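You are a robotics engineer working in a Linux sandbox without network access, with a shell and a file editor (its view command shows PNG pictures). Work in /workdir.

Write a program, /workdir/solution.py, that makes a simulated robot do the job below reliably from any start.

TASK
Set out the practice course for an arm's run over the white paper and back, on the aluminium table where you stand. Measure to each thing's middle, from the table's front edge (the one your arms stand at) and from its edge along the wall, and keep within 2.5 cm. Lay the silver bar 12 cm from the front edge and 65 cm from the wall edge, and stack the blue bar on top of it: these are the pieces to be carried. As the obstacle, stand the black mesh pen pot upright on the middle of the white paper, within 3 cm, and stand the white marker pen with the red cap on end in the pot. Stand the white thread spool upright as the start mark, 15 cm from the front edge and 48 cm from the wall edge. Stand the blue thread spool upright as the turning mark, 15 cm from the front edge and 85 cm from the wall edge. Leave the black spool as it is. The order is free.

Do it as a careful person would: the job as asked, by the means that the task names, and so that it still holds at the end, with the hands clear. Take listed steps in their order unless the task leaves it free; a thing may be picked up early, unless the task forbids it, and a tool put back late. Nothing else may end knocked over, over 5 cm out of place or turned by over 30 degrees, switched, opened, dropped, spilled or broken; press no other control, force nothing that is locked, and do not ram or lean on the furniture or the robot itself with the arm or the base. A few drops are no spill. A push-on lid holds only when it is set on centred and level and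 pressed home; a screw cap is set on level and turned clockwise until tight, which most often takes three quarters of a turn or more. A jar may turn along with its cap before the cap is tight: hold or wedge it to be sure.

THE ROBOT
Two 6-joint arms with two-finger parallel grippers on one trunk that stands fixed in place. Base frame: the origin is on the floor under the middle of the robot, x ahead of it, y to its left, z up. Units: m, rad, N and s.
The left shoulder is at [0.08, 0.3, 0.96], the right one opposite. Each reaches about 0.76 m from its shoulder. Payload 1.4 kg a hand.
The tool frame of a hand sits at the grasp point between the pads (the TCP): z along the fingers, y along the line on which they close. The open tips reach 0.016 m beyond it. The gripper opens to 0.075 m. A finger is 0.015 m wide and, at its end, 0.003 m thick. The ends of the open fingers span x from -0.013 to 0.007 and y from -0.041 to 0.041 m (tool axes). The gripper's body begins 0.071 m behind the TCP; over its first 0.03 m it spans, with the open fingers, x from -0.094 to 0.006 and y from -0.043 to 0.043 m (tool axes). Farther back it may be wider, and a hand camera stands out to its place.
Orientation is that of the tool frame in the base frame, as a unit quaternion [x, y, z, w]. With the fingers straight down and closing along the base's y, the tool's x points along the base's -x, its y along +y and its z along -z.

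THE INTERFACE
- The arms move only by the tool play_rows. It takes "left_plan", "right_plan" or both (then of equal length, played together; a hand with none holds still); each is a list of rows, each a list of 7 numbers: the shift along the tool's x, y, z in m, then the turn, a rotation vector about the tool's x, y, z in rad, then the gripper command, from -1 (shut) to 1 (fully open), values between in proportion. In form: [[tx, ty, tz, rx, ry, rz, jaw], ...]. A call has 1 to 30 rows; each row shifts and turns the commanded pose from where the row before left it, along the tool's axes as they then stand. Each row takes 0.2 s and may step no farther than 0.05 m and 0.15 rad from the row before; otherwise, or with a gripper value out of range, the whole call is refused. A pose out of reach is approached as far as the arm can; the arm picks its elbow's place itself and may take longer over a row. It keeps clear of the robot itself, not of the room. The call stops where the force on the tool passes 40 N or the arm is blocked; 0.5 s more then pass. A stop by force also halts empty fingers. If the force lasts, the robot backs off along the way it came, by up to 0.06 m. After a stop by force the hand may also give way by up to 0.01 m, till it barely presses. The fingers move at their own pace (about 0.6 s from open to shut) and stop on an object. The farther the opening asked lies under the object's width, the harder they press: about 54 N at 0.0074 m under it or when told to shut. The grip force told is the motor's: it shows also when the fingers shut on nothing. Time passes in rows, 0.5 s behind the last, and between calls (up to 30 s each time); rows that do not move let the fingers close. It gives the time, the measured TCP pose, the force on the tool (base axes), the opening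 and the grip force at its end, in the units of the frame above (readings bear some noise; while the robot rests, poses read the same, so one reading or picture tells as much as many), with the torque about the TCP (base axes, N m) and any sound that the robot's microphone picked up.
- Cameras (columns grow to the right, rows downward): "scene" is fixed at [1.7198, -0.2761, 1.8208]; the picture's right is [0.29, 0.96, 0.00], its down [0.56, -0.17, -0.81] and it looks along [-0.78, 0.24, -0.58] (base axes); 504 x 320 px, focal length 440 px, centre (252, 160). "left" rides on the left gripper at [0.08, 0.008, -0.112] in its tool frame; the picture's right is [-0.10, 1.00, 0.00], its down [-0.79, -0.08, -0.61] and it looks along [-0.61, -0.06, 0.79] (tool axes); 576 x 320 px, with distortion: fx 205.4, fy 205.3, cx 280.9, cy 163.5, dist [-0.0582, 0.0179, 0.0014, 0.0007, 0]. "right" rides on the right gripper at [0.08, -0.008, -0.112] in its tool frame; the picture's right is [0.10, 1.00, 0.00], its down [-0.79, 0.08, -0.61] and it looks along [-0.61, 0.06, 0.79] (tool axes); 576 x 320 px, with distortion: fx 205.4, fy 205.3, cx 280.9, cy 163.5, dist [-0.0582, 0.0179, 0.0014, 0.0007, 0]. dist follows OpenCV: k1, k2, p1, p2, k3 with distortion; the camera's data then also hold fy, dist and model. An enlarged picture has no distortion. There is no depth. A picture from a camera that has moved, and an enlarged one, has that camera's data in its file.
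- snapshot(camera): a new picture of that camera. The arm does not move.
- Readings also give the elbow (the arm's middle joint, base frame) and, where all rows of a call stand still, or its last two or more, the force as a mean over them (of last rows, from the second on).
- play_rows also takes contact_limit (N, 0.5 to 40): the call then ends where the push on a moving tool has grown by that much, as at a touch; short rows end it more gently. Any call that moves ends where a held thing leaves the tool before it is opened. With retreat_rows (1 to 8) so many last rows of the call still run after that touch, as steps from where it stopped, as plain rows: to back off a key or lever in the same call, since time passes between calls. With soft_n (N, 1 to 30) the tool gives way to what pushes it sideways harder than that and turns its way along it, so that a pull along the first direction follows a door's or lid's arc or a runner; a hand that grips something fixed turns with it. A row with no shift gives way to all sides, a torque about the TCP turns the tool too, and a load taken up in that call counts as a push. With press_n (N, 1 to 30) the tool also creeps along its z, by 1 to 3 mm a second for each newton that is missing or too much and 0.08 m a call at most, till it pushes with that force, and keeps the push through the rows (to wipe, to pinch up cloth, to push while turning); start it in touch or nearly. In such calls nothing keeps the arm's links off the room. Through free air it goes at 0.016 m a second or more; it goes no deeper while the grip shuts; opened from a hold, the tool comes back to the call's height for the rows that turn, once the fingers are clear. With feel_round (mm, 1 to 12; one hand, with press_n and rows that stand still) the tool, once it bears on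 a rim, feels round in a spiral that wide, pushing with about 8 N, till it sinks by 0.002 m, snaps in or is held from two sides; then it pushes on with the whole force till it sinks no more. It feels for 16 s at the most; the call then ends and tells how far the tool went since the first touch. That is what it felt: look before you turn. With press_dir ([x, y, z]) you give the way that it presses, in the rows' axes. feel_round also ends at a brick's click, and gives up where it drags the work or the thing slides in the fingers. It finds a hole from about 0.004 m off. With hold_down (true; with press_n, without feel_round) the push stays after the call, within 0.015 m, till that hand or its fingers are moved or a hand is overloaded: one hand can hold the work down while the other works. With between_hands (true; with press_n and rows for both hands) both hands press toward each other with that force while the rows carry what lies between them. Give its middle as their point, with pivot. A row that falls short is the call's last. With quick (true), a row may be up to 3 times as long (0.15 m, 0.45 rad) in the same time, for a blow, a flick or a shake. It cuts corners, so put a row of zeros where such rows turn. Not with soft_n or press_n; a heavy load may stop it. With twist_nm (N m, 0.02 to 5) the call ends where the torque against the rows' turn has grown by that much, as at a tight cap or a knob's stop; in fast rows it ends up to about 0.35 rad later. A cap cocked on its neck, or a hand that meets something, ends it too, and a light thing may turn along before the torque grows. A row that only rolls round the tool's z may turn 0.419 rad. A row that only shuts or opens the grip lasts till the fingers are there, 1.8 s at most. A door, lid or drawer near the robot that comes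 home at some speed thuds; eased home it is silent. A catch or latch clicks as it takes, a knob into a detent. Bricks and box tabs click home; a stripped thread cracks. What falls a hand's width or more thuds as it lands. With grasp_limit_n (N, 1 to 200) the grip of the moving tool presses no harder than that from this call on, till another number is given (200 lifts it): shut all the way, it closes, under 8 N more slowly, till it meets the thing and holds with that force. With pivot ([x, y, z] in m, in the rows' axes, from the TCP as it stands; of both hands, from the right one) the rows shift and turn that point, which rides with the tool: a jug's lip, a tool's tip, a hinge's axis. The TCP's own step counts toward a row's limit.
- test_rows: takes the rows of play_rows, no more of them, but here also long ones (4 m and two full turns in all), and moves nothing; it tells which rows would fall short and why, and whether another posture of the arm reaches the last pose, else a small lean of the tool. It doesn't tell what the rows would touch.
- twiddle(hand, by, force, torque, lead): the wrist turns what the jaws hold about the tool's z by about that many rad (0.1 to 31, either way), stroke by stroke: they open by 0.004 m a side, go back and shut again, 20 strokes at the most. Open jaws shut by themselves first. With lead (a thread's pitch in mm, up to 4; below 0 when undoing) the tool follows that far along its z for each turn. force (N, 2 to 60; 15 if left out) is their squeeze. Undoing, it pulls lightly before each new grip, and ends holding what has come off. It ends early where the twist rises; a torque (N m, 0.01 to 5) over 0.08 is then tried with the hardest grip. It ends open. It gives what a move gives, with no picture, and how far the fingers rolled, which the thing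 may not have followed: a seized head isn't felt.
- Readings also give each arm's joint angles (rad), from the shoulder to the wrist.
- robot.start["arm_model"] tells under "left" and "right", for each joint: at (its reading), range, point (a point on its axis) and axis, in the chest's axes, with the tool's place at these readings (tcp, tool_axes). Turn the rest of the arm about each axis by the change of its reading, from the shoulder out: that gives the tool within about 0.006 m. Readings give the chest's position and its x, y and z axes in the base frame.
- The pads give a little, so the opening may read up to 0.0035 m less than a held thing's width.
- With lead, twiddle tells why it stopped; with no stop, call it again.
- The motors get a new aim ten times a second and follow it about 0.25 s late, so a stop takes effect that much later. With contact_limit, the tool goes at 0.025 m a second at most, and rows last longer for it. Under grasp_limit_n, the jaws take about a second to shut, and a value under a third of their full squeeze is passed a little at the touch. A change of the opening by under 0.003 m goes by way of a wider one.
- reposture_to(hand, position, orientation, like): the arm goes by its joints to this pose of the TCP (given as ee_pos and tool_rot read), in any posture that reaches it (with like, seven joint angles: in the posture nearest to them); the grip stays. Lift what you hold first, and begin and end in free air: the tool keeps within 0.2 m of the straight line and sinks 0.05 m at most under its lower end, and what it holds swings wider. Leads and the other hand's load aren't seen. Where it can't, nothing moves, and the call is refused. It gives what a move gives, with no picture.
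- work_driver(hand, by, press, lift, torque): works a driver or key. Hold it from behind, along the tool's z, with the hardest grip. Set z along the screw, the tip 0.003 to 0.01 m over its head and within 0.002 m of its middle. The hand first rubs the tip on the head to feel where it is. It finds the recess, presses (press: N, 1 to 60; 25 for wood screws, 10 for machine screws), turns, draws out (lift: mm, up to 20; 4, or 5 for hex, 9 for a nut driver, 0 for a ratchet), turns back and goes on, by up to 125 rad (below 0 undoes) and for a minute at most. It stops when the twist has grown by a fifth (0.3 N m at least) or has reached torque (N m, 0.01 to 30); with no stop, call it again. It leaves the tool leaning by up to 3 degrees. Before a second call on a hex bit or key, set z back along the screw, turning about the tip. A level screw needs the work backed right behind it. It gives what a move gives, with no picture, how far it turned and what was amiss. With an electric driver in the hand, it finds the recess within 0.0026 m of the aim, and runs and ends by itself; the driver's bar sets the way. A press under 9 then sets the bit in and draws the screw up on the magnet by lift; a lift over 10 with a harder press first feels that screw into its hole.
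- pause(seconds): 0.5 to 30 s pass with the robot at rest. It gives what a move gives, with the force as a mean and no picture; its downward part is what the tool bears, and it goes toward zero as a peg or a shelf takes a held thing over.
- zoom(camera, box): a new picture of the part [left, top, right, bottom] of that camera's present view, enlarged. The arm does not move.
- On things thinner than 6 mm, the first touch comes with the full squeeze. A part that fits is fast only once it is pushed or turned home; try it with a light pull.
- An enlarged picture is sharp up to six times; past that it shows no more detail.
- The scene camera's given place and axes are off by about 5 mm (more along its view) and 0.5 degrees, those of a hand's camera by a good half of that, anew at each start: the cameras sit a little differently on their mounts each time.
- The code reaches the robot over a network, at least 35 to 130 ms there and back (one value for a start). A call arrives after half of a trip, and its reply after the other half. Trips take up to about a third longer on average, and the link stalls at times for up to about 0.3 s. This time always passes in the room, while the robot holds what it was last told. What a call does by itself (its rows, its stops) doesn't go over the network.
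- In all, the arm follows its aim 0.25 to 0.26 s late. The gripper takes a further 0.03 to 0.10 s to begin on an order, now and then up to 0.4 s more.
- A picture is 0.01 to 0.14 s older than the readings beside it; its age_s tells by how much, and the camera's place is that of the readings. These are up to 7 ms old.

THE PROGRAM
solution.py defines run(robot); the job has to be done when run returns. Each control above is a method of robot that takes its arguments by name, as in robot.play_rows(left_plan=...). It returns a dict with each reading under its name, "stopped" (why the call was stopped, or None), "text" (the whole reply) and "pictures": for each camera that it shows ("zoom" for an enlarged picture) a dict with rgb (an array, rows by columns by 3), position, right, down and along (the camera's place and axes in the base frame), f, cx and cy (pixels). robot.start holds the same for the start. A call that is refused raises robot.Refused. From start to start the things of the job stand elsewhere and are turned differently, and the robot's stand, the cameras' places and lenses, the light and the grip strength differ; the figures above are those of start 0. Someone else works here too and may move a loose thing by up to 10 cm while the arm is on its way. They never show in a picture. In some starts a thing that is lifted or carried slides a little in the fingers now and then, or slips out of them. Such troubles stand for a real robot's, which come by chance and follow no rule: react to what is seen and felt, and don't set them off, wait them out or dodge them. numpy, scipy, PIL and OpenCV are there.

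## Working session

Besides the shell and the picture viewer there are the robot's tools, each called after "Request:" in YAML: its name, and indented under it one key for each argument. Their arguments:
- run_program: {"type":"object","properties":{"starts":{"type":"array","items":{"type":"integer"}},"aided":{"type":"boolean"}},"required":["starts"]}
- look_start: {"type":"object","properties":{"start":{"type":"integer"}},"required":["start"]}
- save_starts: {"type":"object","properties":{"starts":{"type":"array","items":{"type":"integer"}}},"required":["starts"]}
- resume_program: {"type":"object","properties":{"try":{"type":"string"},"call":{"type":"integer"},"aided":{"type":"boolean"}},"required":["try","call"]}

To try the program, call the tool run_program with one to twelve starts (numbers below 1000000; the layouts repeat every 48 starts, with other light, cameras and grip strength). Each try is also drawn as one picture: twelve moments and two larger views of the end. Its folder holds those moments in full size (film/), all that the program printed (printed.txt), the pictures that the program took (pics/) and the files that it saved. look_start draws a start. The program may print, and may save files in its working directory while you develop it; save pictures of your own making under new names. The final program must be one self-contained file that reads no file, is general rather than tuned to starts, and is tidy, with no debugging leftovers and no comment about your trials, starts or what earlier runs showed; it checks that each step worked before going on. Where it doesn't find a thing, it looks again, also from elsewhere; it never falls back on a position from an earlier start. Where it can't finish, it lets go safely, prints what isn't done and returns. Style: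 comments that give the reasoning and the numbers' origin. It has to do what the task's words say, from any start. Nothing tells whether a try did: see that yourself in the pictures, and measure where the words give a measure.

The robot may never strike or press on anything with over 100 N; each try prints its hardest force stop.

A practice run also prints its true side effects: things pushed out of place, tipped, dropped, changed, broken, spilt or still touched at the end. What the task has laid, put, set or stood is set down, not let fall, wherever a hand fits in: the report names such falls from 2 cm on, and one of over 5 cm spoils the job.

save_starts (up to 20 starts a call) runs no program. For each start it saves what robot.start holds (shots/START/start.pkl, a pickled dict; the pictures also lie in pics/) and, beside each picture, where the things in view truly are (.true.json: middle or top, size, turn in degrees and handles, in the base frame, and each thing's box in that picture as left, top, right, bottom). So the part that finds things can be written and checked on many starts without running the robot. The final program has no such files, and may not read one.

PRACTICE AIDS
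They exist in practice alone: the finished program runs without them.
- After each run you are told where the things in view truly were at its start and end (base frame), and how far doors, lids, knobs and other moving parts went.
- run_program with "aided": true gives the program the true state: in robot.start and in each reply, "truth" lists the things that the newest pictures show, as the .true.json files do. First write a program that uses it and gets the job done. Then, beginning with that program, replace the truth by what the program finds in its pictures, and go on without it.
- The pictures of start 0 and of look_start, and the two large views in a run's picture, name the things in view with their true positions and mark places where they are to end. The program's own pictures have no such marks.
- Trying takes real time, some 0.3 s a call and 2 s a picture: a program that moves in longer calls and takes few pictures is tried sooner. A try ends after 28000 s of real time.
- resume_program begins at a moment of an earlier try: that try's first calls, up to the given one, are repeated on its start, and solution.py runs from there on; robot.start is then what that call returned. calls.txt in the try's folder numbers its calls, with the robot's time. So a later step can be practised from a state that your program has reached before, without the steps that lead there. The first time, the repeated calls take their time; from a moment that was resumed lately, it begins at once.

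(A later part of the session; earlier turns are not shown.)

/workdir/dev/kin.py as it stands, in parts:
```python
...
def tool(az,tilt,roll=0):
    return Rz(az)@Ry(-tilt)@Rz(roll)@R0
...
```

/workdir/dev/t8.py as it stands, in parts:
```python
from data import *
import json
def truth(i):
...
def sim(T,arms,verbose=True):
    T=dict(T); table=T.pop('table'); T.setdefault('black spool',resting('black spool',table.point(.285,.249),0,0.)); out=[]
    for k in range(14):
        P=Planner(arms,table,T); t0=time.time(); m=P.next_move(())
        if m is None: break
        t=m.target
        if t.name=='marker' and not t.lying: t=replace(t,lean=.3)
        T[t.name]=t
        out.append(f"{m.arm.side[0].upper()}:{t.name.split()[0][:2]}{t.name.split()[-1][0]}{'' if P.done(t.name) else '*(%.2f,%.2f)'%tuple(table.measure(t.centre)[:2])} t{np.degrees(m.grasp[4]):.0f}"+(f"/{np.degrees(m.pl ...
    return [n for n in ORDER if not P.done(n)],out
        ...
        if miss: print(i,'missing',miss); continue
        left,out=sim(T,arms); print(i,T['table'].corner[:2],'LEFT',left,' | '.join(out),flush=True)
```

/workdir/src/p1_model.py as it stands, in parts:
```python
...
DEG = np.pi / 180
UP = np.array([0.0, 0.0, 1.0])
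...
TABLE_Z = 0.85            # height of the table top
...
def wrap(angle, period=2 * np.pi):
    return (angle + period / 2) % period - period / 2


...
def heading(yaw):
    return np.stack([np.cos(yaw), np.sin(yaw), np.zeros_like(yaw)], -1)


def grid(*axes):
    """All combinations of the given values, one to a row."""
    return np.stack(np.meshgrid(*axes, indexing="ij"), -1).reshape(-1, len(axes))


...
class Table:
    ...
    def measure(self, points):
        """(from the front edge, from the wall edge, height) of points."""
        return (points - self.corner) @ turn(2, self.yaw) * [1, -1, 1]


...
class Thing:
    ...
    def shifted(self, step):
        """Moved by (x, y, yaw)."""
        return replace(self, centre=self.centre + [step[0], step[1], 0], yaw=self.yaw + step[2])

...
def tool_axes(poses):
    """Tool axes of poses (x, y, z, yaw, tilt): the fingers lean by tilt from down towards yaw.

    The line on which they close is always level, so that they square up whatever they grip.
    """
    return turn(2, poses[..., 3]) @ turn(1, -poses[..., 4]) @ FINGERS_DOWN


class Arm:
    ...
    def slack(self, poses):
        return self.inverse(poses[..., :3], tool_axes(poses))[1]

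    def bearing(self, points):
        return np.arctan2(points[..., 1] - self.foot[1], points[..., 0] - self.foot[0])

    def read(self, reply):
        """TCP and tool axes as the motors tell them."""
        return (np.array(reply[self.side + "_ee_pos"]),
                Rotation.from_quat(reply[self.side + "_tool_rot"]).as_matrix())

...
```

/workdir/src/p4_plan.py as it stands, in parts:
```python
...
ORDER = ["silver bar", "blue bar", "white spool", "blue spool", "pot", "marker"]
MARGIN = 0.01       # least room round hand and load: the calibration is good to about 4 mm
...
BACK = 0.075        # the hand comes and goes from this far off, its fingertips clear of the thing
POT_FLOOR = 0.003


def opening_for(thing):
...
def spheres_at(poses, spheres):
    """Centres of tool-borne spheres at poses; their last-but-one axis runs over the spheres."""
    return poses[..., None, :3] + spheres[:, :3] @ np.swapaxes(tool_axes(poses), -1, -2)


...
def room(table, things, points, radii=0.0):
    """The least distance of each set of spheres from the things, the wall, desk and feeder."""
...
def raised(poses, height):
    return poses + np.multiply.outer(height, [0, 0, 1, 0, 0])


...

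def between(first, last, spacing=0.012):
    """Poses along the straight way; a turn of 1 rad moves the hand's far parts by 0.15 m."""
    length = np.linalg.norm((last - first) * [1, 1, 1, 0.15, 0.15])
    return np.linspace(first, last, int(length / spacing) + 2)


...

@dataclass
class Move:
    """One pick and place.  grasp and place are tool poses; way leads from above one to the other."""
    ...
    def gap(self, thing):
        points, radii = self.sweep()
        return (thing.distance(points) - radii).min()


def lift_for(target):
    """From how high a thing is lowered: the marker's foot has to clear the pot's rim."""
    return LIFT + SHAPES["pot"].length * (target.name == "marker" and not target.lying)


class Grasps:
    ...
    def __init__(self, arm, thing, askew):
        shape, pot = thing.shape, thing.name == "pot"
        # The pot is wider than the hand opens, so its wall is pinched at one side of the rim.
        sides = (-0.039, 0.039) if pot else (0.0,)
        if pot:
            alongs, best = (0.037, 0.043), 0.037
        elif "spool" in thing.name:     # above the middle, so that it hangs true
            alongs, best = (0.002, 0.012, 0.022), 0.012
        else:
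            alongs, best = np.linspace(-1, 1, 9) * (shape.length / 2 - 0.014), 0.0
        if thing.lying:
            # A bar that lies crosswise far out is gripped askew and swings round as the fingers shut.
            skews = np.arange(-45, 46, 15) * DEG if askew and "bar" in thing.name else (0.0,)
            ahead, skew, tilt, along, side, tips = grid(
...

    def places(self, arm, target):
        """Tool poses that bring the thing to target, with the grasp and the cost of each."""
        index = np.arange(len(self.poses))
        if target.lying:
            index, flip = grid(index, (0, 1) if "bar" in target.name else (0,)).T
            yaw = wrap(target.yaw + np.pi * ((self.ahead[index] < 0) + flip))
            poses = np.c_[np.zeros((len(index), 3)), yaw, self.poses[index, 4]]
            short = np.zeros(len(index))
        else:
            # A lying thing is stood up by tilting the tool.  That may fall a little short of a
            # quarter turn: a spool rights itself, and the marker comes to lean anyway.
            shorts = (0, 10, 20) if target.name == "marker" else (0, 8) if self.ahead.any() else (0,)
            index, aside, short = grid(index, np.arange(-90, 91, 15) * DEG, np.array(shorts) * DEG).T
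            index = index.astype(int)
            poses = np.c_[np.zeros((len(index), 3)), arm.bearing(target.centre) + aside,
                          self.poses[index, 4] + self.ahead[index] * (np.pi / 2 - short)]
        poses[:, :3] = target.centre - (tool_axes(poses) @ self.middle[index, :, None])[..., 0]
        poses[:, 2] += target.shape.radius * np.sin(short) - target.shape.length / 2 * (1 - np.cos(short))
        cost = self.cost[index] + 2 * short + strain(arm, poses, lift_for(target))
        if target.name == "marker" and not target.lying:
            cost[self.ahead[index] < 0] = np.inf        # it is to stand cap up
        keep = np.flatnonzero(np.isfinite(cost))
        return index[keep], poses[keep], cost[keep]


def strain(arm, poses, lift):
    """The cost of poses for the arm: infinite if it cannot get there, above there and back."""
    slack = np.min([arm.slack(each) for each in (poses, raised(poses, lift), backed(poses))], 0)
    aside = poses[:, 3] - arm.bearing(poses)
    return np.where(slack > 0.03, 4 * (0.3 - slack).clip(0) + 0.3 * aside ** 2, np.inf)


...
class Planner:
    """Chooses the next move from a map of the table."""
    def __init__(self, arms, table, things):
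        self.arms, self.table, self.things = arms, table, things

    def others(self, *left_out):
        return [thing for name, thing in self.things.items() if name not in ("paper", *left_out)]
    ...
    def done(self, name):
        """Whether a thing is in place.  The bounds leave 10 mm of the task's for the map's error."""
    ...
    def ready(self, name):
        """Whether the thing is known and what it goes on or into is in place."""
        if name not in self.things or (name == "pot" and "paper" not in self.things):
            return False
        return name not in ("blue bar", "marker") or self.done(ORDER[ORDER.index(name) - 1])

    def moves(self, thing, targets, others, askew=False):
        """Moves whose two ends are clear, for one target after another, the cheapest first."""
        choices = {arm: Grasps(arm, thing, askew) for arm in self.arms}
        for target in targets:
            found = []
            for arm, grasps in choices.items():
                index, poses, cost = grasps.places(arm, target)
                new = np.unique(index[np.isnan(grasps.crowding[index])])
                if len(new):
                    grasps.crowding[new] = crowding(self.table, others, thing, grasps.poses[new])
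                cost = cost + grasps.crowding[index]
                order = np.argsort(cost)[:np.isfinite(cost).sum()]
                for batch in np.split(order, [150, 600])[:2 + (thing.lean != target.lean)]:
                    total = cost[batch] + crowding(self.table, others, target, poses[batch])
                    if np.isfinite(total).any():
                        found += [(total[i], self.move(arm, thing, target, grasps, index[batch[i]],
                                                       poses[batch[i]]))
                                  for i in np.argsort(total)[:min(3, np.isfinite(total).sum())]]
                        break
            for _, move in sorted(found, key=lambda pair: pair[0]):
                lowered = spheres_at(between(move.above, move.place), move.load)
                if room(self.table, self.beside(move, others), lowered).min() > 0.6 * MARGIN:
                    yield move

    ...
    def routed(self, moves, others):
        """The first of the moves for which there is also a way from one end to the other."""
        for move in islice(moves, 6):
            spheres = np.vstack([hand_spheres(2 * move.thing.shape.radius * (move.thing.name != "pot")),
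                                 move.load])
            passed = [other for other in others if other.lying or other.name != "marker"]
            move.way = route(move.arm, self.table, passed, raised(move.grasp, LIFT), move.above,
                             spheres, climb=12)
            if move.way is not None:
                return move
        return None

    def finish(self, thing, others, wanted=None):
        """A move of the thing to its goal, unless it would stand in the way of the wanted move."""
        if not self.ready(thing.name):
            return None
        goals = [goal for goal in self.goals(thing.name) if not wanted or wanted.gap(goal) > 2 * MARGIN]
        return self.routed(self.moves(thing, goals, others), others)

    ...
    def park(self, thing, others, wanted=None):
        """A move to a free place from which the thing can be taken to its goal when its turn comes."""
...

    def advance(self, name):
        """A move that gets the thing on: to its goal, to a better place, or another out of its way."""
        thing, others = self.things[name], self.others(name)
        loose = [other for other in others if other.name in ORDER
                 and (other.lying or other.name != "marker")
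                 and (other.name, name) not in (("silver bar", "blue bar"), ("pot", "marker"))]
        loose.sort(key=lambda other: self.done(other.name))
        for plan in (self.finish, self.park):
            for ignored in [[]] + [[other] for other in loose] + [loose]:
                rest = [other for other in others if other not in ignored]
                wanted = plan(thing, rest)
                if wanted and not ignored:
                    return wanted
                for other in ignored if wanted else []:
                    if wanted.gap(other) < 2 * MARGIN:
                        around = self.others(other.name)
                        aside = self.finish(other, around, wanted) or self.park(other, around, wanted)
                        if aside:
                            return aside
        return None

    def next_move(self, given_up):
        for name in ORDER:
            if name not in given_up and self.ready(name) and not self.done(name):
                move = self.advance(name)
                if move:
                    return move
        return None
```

```bash
cd /workdir && python3 - <<'E'
s=open('src/p4_plan.py').read()
a=s.index('def between('); b=s.index('@dataclass\nclass Move')
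s=s[:a]+'''def between(first, last):
    """Poses along the straight way, about 12 mm apart."""
    return np.linspace(first, last, int(np.linalg.norm((last - first) * SWING) / 0.012) + 2)


def route(arm, table, things, first, last, spheres, loaded):
    """The cheapest clear way from one pose to another, as poses after the first, or None.

    Ways lead over stations strewn round the two poses.  The cheapest chain of them is checked
    stretch by stretch, and blocked stretches are struck out, till a whole chain is clear.
    A loaded hand stays over the table, and rather goes round a thing than over it.
    """
    def gaps(poses):
        points = spheres_at(poses, spheres)
        floor = (points[..., 2] - spheres[:, 3]).min(-1) - TABLE_Z
        clear = np.minimum(room(table, things, points, spheres[:, 3]), floor + 0.005)
        if loaded:
            clear = np.minimum(clear, table.measure(poses[:, :3])[:, 0] - 0.04)
        return np.where(arm.slack(poses) > 0, clear, -0.05)

    ends = np.array([first, last])
    at_ends = gaps(ends)

    def from_ends(poses):
        return np.linalg.norm((poses[..., None, :] - ends) * SWING, axis=-1)

    def spare(poses):
        """A moving hand trails its aim, so it gets more room than it has at rest at the ends."""
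        wanted = np.min(at_ends - 0.003 + 0.15 * from_ends(poses), 1).clip(None, 2.2 * MARGIN)
        return gaps(poses) - wanted

    dice = np.random.default_rng(0)
    shares = dice.uniform(-0.2, 1.2, (600, 1)).clip(0, 1)
    strewn = first + shares * (last - first) + dice.normal(size=(600, 5)) * [0.05, 0.05, 0, 0.2, 0]
    strewn = raised(strewn, dice.choice([0, 0.025, 0.05, 0.075, 0.1, 0.13], 600))
    strewn[:, 4] = first[4] + (last[4] - first[4]) * dice.uniform(-0.3, 1.3, 600).clip(0, 1)
    stations = np.vstack([ends, strewn[spare(strewn) >= 0][:150]])
    heights = (stations[:, 2] - ends[:, 2].min())[:, None]
    stretches = (stations - stations[:, None]) * SWING
    lengths = np.linalg.norm(stretches, axis=-1) + 1e-9
    costs = 0.03 + lengths * (1 + 6 * loaded * (heights + heights.T))
    checked = set()
    for _ in range(300):
        before = dijkstra(costs, indices=0, return_predecessors=True)[1]
        if before[1] < 0:
            break
        chain = [1]
        while chain[0] != 0:
            chain.insert(0, before[chain[0]])
        for stretch in (pair for pair in zip(chain, chain[1:]) if pair not in checked):
            poses = between(*stations[list(stretch)])
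            left = spare(poses)
            if left.min() < 0:
                # Stretches that pass close by the tightest spot are struck out along with it.
                worst = poses[left.argmin()]
                to_worst = ((worst - stations) * SWING)[:, None]
                share = ((to_worst * stretches).sum(-1) / lengths ** 2).clip(0, 1)
                passing = np.linalg.norm(to_worst - share[..., None] * stretches, axis=-1)
                costs[passing < min(0.008 - left.min() / 2, from_ends(worst).min() / 3)] = 0
                costs[stretch] = 0      # to dijkstra, no link
                break
            checked.add(stretch)
        else:
            return stations[chain[1:]]
    return None


'''+s[b:]
s=s.replace("POT_FLOOR = 0.003\n","POT_FLOOR = 0.003\nSWING = np.array([1, 1, 1, 0.15, 0.15])     # a turn of 1 rad moves the hand's far parts by 0.15 m\n")
s=s.replace("spheres, climb=12)","spheres, loaded=True)")
open('src/p4_plan.py','w').write(s)
E
cd dev; sed -i 's/range(14)/range(12)/' t8.py; export OMP_NUM_THREADS=1; (timeout 500 python3 t8.py 0 1 2 3 4 5 6 7 8 9 10 11 12 13 15 > /tmp/o0 2>&1 &  timeout 500 python3 t8.py $(seq 16 31) > /tmp/o1 2>&1; wait); cat /tmp/o0 /tmp/o1
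```

```text
0 [0.362 0.744] LEFT ['pot', 'marker'] L:sib t55 w1 | L:blb*(0.09,0.36) t50 sk30 w1 | L:blb t20 w2 h6 | L:mam*(0.09,0.39) t10 w1 | L:whs t25 w3 h8 | R:bls t20 w1
1 [0.312 0.694] LEFT [] L:sib t55 w1 | L:blb t30 w2 h5 | L:mam*(0.15,0.36) t-5 w1 | L:whs t30 w3 h8 | R:bls t15 w1 | R:pop*(0.09,0.75) t35 w2 h5 | L:pop t55 w2 | L:mam t15/95 w2 h23
2 [0.362 0.744] LEFT ['pot', 'marker'] L:mam*(0.09,0.42) t5 w1 | L:sib t55 w1 | L:blb t40 w2 h5 | L:whs t30 w3 h10 | R:bls t35 w2
3 [0.312 0.744] LEFT [] L:sib t50 w1 | L:blb t50 w2 h7 | L:mam*(0.15,0.57) t20 w1 | L:whs t25 w3 h8 | R:bls t20 w1 | R:pop*(0.15,0.96) t25 w1 | L:pop t55 w3 h5 | L:mam t15/95 w2 h23
4 [0.312 0.644] LEFT ['white spool', 'marker'] R:sib t55 w1 | L:blb t40 w2 h5 | R:whs t45 w3 h8 | R:bls t15 w1 | R:pop t55 w1 | L:whs*(0.15,0.36) t15 w2 | R:whs t65 w1 | L:whs*(0.15,0.36) t15 w2 | R:whs t65 w1 | L:whs*(0.15,0.36) t15 w2 | R:whs t65 w1 | L:whs*(0.15,0.36) t15 w2
5 [0.312 0.644] LEFT [] L:sib t55 w1 | L:blb t50 w3 h5 | L:mam*(0.09,0.54) t20 w1 | L:whs t35 w3 h8 | R:bls t15 w1 | R:pop t55 w2 | L:mam t15/95 w3 h23
6 [0.312 0.744] LEFT [] L:sib t45 w1 | L:blb t40 w2 h5 | L:mam*(0.15,0.57) t40 w1 | L:whs t30 w2 h10 | R:bls t20 w1 | R:pop*(0.15,0.96) t55 w1 | L:pop t55 w3 h5 | L:mam t15/95 w2 h23
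7 [0.312 0.744] LEFT [] L:sib t50 w1 | L:blb t35 w3 h5 | L:whs t30 w2 h10 | R:bls t25 w1 | L:pop t55 w1 | L:mam*(0.12,0.33) t35 w1 | L:mam t0/90 w4 h23
8 [0.312 0.744] LEFT [] L:sib t50 w1 | L:blb t50 w2 h5 | L:whs t20 w3 h10 | R:bls t20 w1 | R:pop*(0.15,0.96) t35 w1 | L:pop t55 w3 h5 | L:mam*(0.06,0.78) t25 w3 h8 | R:mam t15/95 w2 h23
9 [0.312 0.744] LEFT [] L:sib t40 w1 | L:blb t50 w2 h5 | L:whs t25 w3 h8 | R:bls t20 w1 | R:pop*(0.15,0.96) t55 w1 | L:pop t55 w3 h5 | L:mam t15/95 w2 h23
10 [0.312 0.744] LEFT [] L:sib t50 w1 | L:blb t40 w2 h5 | L:mam*(0.15,0.39) t15 w1 | L:whs t25 w3 h8 | R:bls t20 w1 | R:pop*(0.15,0.96) t55 w1 | L:pop t55 w3 h5 | L:mam t10/90 w3 h23
11 [0.312 0.744] LEFT [] L:sib t50 w1 | L:blb t50 w2 h5 | L:whs t20 w3 h10 | R:bls t20 w1 | R:pop*(0.15,0.96) t30 w1 | L:pop t55 w3 h5 | L:mam*(0.06,0.78) t20 w3 h8 | R:mam t15/95 w2 h23
12 [0.312 0.794] LEFT [] L:sib t50 w2 | L:blb*(0.12,0.36) t40 sk15 w1 | L:blb t45 w2 h7 | L:whs t20 w3 h8 | R:bls t20 w1 | L:pop t55 w1 | L:mam t-10/80 w2 h23
13 [0.312 0.744] LEFT ['marker'] L:sib t50 w1 | L:blb t20 w2 h5 | L:whs t30 w2 h10 | R:bls t20 w1 | R:pop*(0.15,0.96) t40 w1 | L:pop t55 w3 h5 | L:whs*(0.15,0.36) t15 w1 | L:whs t15 w1 | L:whs*(0.15,0.36) t15 w1 | L:whs t15 w1 | L:whs*(0.15,0.36) t15 w1 | L:whs t15 w1
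15 [0.362 0.794] LEFT ['marker'] L:sib t55 w1 | L:blb t25 w2 h5 | L:whs t30 w3 h8 | R:bls t25 w1 | R:pop*(0.09,1.02) t55 w1 | L:pop t55 w2 | L:whs*(0.09,0.27) t20 w2 h5 | L:whs t20 w2 h5 | L:whs*(0.09,0.27) t20 w2 h5 | L:whs t20 w2 h5 | L:whs*(0.09,0.27) t20 w2 h5 | L:whs t20 w2 h5
16 [0.312 0.744] LEFT ['pot', 'marker'] L:mam*(0.12,0.30) t15 w2 | L:sib t50 w1 | L:blb t20 w2 h5 | L:whs t30 w3 h8 | R:bls t20 w1
17 [0.362 0.744] LEFT ['pot', 'marker'] L:mam*(0.09,0.42) t35 w1 | L:sib t55 w1 | L:blb*(0.09,0.30) t50 sk-15 w2 h5 | L:blb t20 w2 h6 | L:whs t35 w3 h8 | R:bls t20 w1
18 [0.312 0.744] LEFT [] L:mam*(0.15,0.57) t10 w1 | L:sib t50 w1 | L:blb t45 w2 h5 | L:whs t30 w2 h10 | R:bls t20 w1 | R:pop*(0.15,0.96) t50 w1 | L:pop t55 w3 h5 | L:mam t15/95 w2 h23
19 [0.312 0.794] LEFT [] L:sib t45 w1 | L:blb t30 w2 h5 | L:whs t25 w3 h8 | R:bls t20 w1 | R:pop*(0.12,0.96) t50 w1 | L:pop t50 w3 | L:mam*(0.06,0.84) t25 w3 h8 | R:mam t5/95 w3 h23
20 [0.362 0.694] LEFT ['pot', 'marker'] L:sib t55 w1 | L:blb*(0.09,0.30) t50 sk30 w2 | L:blb t25 w2 h5 | L:whs t30 w3 h8 | R:bls t20 w1
21 [0.312 0.694] LEFT [] L:sib t50 w1 | L:blb*(0.15,0.36) t35 sk30 w1 | L:blb t25 w2 h6 | L:mam*(0.15,0.33) t5 w1 | L:whs t25 w3 h10 | R:bls t15 w1 | R:pop*(0.09,0.75) t50 w2 | L:pop t55 w2 | L:mam t15/95 w2 h23
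22 [0.312 0.744] LEFT [] L:sib t50 w1 | L:blb*(0.15,0.39) t40 sk-15 w1 | L:blb t20 w2 h5 | L:whs t30 w2 h10 | R:bls t20 w1 | R:pop*(0.15,0.96) t30 w1 | L:pop t55 w3 h5 | L:mam*(0.06,0.78) t25 w4 h8 | R:mam t15/95 w2 h23
23 [0.312 0.644] LEFT ['white spool', 'marker'] L:sib t55 w1 | L:blb t50 w2 h5 | L:whs t35 w3 h8 | R:bls t20 w1 | R:pop t55 w1 | L:whs*(0.15,0.33) t15 w1 | L:whs t15 w1 | L:whs*(0.15,0.33) t15 w1 | L:whs t15 w1 | L:whs*(0.15,0.33) t15 w1 | L:whs t15 w1 | L:whs*(0.15,0.33) t15 w1
24 [0.362 0.744] LEFT ['pot', 'marker'] L:mam*(0.09,0.42) t50 w1 | L:sib t55 w1 | L:blb t40 w2 h5 | L:whs t30 w3 h8 | R:bls t20 w1
25 [0.312 0.644] LEFT [] R:mam*(0.12,0.75) t30 w1 | R:sib t55 w1 | L:blb t45 w2 h5 | R:whs t45 w3 h8 | R:bls t15 w1 | R:pop t55 w1 | R:mam t15/95 w2 h23
26 [0.362 0.794] LEFT ['pot', 'marker'] L:mam*(0.06,0.33) t-20 w1 | L:sib t55 w1 | L:blb t45 w2 h5 | L:whs t35 w2 h10 | R:bls t25 w1
27 [0.312 0.744] LEFT [] L:sib t50 w1 | L:blb t40 w2 h5 | L:whs t25 w3 h8 | R:bls t20 w1 | R:pop*(0.15,0.96) t45 w1 | L:pop t55 w3 h5 | L:mam t15/95 w2 h23
28 [0.312 0.794] LEFT [] L:sib t50 w1 | L:blb t30 w2 h7 | L:mam*(0.12,0.36) t10 w1 | L:whs t25 w3 h8 | R:bls t20 w1 | R:pop*(0.15,1.02) t50 w1 | L:pop t55 w2 | L:mam t15/95 w2 h23
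29 [0.312 0.694] LEFT [] L:sib t55 w1 | L:blb t30 w2 h5 | L:mam*(0.15,0.39) t10 w1 | L:whs t25 w3 h10 | R:bls t15 w1 | R:pop*(0.09,0.75) t35 w2 h5 | L:pop t55 w2 | L:mam t10/90 w2 h23
30 [0.312 0.694] LEFT [] L:mam*(0.15,0.39) t10 w1 | L:sib t55 w1 | L:blb*(0.12,0.24) t50 sk-30 w2 h5 | L:blb t50 w2 h6 | L:whs t25 w3 h10 | R:bls t15 w1 | R:pop*(0.09,0.75) t45 w2 | L:pop t55 w2 | L:mam t10/90 w2 h23
31 [0.312 0.744] LEFT [] L:sib t50 w1 | L:blb t50 w2 h5 | L:whs t25 w3 h8 | R:bls t20 w1 | R:pop*(0.15,0.96) t55 w1 | L:pop t55 w3 h5 | L:mam*(0.06,0.78) t25 w3 h8 | R:mam t15/95 w2 h23
```

```bash
cd /workdir && python3 - <<'E'
s=open('src/p4_plan.py').read()
a=s.index('    def places(self'); b=s.index('def strain(')
s=s[:a]+'''    def places(self, arm, target):
        """Tool poses that bring the thing to target, with the grasp and the cost of each."""
        index, shape = np.arange(len(self.poses)), target.shape
        if target.lying:
            index, flip = grid(index, (0, 1) if "bar" in target.name else (0,)).T
            yaw = wrap(target.yaw + np.pi * ((self.ahead[index] < 0) + flip))
            tilt, lean, middle = self.poses[index, 4], 0.0, target.centre
        else:
            # A lying thing is stood up by tilting the tool.  It may be set down leaning a little,
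            # which adds reach: spool and pot right themselves, and the marker comes to lean anyway.
            leans = {"marker": (0, 10, 20), "pot": (0, -4, -8, -12)}.get(
                target.name, (0, -8, 8) if self.ahead.any() else (0,))
            index, aside, lean = grid(index, np.arange(-90, 91, 15) * DEG, np.array(leans) * DEG).T
            index = index.astype(int)
            yaw = arm.bearing(target.centre) + aside
            tilt = self.poses[index, 4] + self.ahead[index] * np.pi / 2 - lean
            out = 0.0 if target.name == "marker" else shape.length / 2 * np.sin(lean)
            rise = shape.radius * abs(np.sin(lean)) - shape.length / 2 * (1 - np.cos(lean))
            middle = target.centre + np.reshape(out, (-1, 1)) * heading(yaw) + np.outer(rise, UP)
        poses = np.c_[np.zeros((len(index), 3)), yaw, tilt]
        poses[:, :3] = middle - (tool_axes(poses) @ self.middle[index, :, None])[..., 0]
        cost = self.cost[index] + 3 * abs(lean) + strain(arm, poses, lift_for(target))
        if target.name == "marker" and not target.lying:
            cost[self.ahead[index] < 0] = np.inf        # it is to stand cap up
        keep = np.flatnonzero(np.isfinite(cost))
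        return index[keep], poses[keep], cost[keep]


'''+s[b:]
s=s.replace("alongs, best = (0.037, 0.043), 0.037","alongs, best = (0.039, 0.043, 0.047), 0.039")
s=s.replace("[:2 + (thing.lean != target.lean)]","")
a=s.index('    def advance(self')
s=s[:a]+'''    def advance(self, name):
        """A move that gets the thing on: to its goal, to a better place, or another out of its way.

        What is in the way shows by planning without it.  Things in their place are moved last.
        """
        thing, others = self.things[name], self.others(name)
        loose = [other for other in others if other.name in ORDER
                 and (other.lying or other.name != "marker")
                 and (other.name, name) not in (("silver bar", "blue bar"), ("pot", "marker"))]
        astray = [other for other in loose if not self.done(other.name)]
        placed = [other for other in loose if other not in astray]
        for choices in ([[]] + [[other] for other in astray] + [astray],
                        [[other] for other in placed] + [loose]):
            for plan in (self.finish, self.park):
                for ignored in choices:
                    wanted = plan(thing, [other for other in others if other not in ignored])
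                    if wanted and not ignored:
                        return wanted
                    for other in ignored:
                        if wanted and wanted.gap(other) < 2 * MARGIN:
                            rest = self.others(other.name)
                            aside = self.finish(other, rest, wanted) or self.park(other, rest, wanted)
                            if aside:
                                return aside
        return None

    def next_move(self, names):
        """The next move for the first of the named things that can be got on, or None."""
        for name in sorted(names, key=lambda name: name != self.made_way_for):
            if self.ready(name) and not self.done(name):
                move = self.advance(name)
                if move:
                    self.made_way_for = name if move.thing.name != name else None
                    return move
        return None
'''
s=s.replace('''        self.arms, self.table, self.things = arms, table, things
''','''        self.arms, self.table, self.things = arms, table, things
        self.made_way_for = None    # this thing goes first, before the other is put back
''')
open('src/p4_plan.py','w').write(s)
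s=open('dev/t8.py').read()
s=s.replace("    for k in range(12):\n        P=Planner(arms,table,T); t0=time.time(); m=P.next_move(())","    P=Planner(arms,table,T)\n    for k in range(12):\n        t0=time.time(); m=P.next_move(ORDER)").replace("if t.lean!=m.thing.lean else","if abs(m.place[4]-m.grasp[4])>.01 else")
s=s.replace("        left,out=sim","        if os.environ.get('FAR'):\n            d=np.array([.362,.644,.85])-T['table'].corner; T={n:(replace(t,corner=t.corner+d) if n=='table' else t.shifted([d[0],d[1],0])) for n,t in T.items()}\n        left,out=sim").replace("import json","import json,os")
open('dev/t8.py','w').write(s)
E
cd dev; export OMP_NUM_THREADS=1; (timeout 500 python3 t8.py 0 2 4 13 15 16 17 20 23 24 26 > /tmp/o0 2>&1 &  FAR=1 timeout 500 python3 t8.py 0 1 3 4 12 21 > /tmp/o1 2>&1; wait); cat /tmp/o0 /tmp/o1
```

```text
0 [0.362 0.744] LEFT [] L:sib t55 w1 | L:blb*(0.09,0.36) t50 sk30 w1 | L:blb t20 w2 h6 | L:mam*(0.09,0.39) t10 w1 | L:whs t25 w3 h8 | R:bls t20 w1 | R:pop*(0.09,0.96) t65 w2 | L:pop t65 w3 h13 | L:mam t10/90 w2 h23
2 [0.362 0.744] LEFT [] L:mam*(0.09,0.42) t5 w1 | L:sib t55 w1 | L:blb t40 w2 h5 | L:whs t30 w3 h10 | R:bls t35 w2 | L:pop t65 w1 | L:mam t5/95 w3 h23
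4 [0.312 0.644] LEFT [] R:sib t55 w1 | L:blb t40 w2 h5 | R:whs t45 w3 h8 | R:bls t15 w1 | R:pop t60 w1 | L:mam*(0.15,0.36) t45 w2 | L:mam t15/95 w3 h23
13 [0.312 0.744] LEFT [] L:sib t50 w1 | L:blb t20 w2 h5 | L:whs t30 w2 h10 | R:bls t20 w1 | R:pop*(0.15,1.02) t40 w1 | L:pop t65 w3 | L:mam*(0.15,0.57) t30 w1 | L:mam t15/95 w2 h23
15 [0.362 0.794] LEFT [] L:sib t55 w1 | L:blb t25 w2 h5 | L:whs t30 w3 h8 | R:bls t25 w1 | R:pop*(0.09,1.02) t55 w1 | L:pop t60 w2 | L:mam*(0.09,0.42) t50 w1 | L:mam t5/95 w4 h23
16 [0.312 0.744] LEFT [] L:mam*(0.12,0.30) t15 w2 | L:sib t50 w1 | L:blb t20 w2 h5 | L:whs t30 w3 h8 | R:bls t20 w1 | R:pop*(0.15,0.99) t65 w1 | L:pop t60 w2 | L:mam t15/95 w2 h23
17 [0.362 0.744] LEFT [] L:mam*(0.09,0.42) t35 w1 | L:sib t55 w1 | L:blb*(0.09,0.30) t50 sk-15 w2 h5 | L:blb t20 w2 h6 | L:whs t35 w3 h8 | R:bls t20 w1 | R:pop*(0.09,0.96) t40 w1 | L:pop t65 w3 h13 | L:mam t5/95 w3 h23
20 [0.362 0.694] LEFT [] L:sib t55 w1 | L:blb*(0.09,0.30) t50 sk30 w2 | L:blb t25 w2 h5 | L:whs t30 w3 h8 | R:bls t20 w1 | R:pop*(0.09,0.96) t35 w1 | L:pop t65 w3 h13 | L:mam*(0.09,0.36) t25 w2 | L:mam t0/90 w3 h23
23 [0.312 0.644] LEFT [] L:sib t55 w1 | L:blb t50 w2 h5 | L:whs t35 w3 h8 | R:bls t20 w1 | R:pop t60 w1 | L:mam*(0.09,0.54) t35 w2 | L:mam t15/95 w3 h23
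24 [0.362 0.744] LEFT [] L:mam*(0.09,0.42) t50 w1 | L:sib t55 w1 | L:blb t40 w2 h5 | L:whs t30 w3 h8 | R:bls t20 w1 | R:pop*(0.09,0.96) t35 w1 | L:pop t65 w3 h13 | L:mam t5/95 w3 h23
26 [0.362 0.794] LEFT [] L:mam*(0.06,0.33) t-20 w1 | L:sib t55 w1 | L:blb t45 w2 h5 | L:whs t35 w2 h10 | R:bls t25 w1 | R:pop*(0.09,1.02) t65 w1 | L:pop t60 w2 | L:mam t15/95 w2 h23
0 [0.362 0.644] LEFT ['pot', 'marker'] L:sib*(0.09,0.39) t55 sk-30 w2 h5 | L:sib t25 w2 h5 | L:blb*(0.09,0.33) t50 sk30 w1 | L:blb t30 w2 h5 | R:mam*(0.06,0.51) t40 w1 | L:whs t40 w3 h8 | R:bls t20 w1
1 [0.362 0.644] LEFT [] L:sib*(0.09,0.39) t55 sk-30 w2 h5 | L:sib t25 w2 h5 | L:blb t30 w2 h5 | R:mam*(0.06,0.51) t30 w2 | L:whs t45 w3 h8 | R:bls t20 w1 | R:pop*(0.09,0.75) t40 w2 10s | L:pop t65 w2 | L:mam t15/95 w3 h23
3 [0.362 0.644] LEFT [] R:sib*(0.09,0.93) t55 sk15 w3 h13 | R:sib t25 w3 h13 | L:blb t50 w2 h5 | L:mam*(0.06,0.51) t10 w1 | L:whs t50 w3 h8 | R:bls t25 w1 | R:pop*(0.09,0.75) t35 w2 12s | L:pop t65 w2 | L:mam t15/95 w3 h23
```

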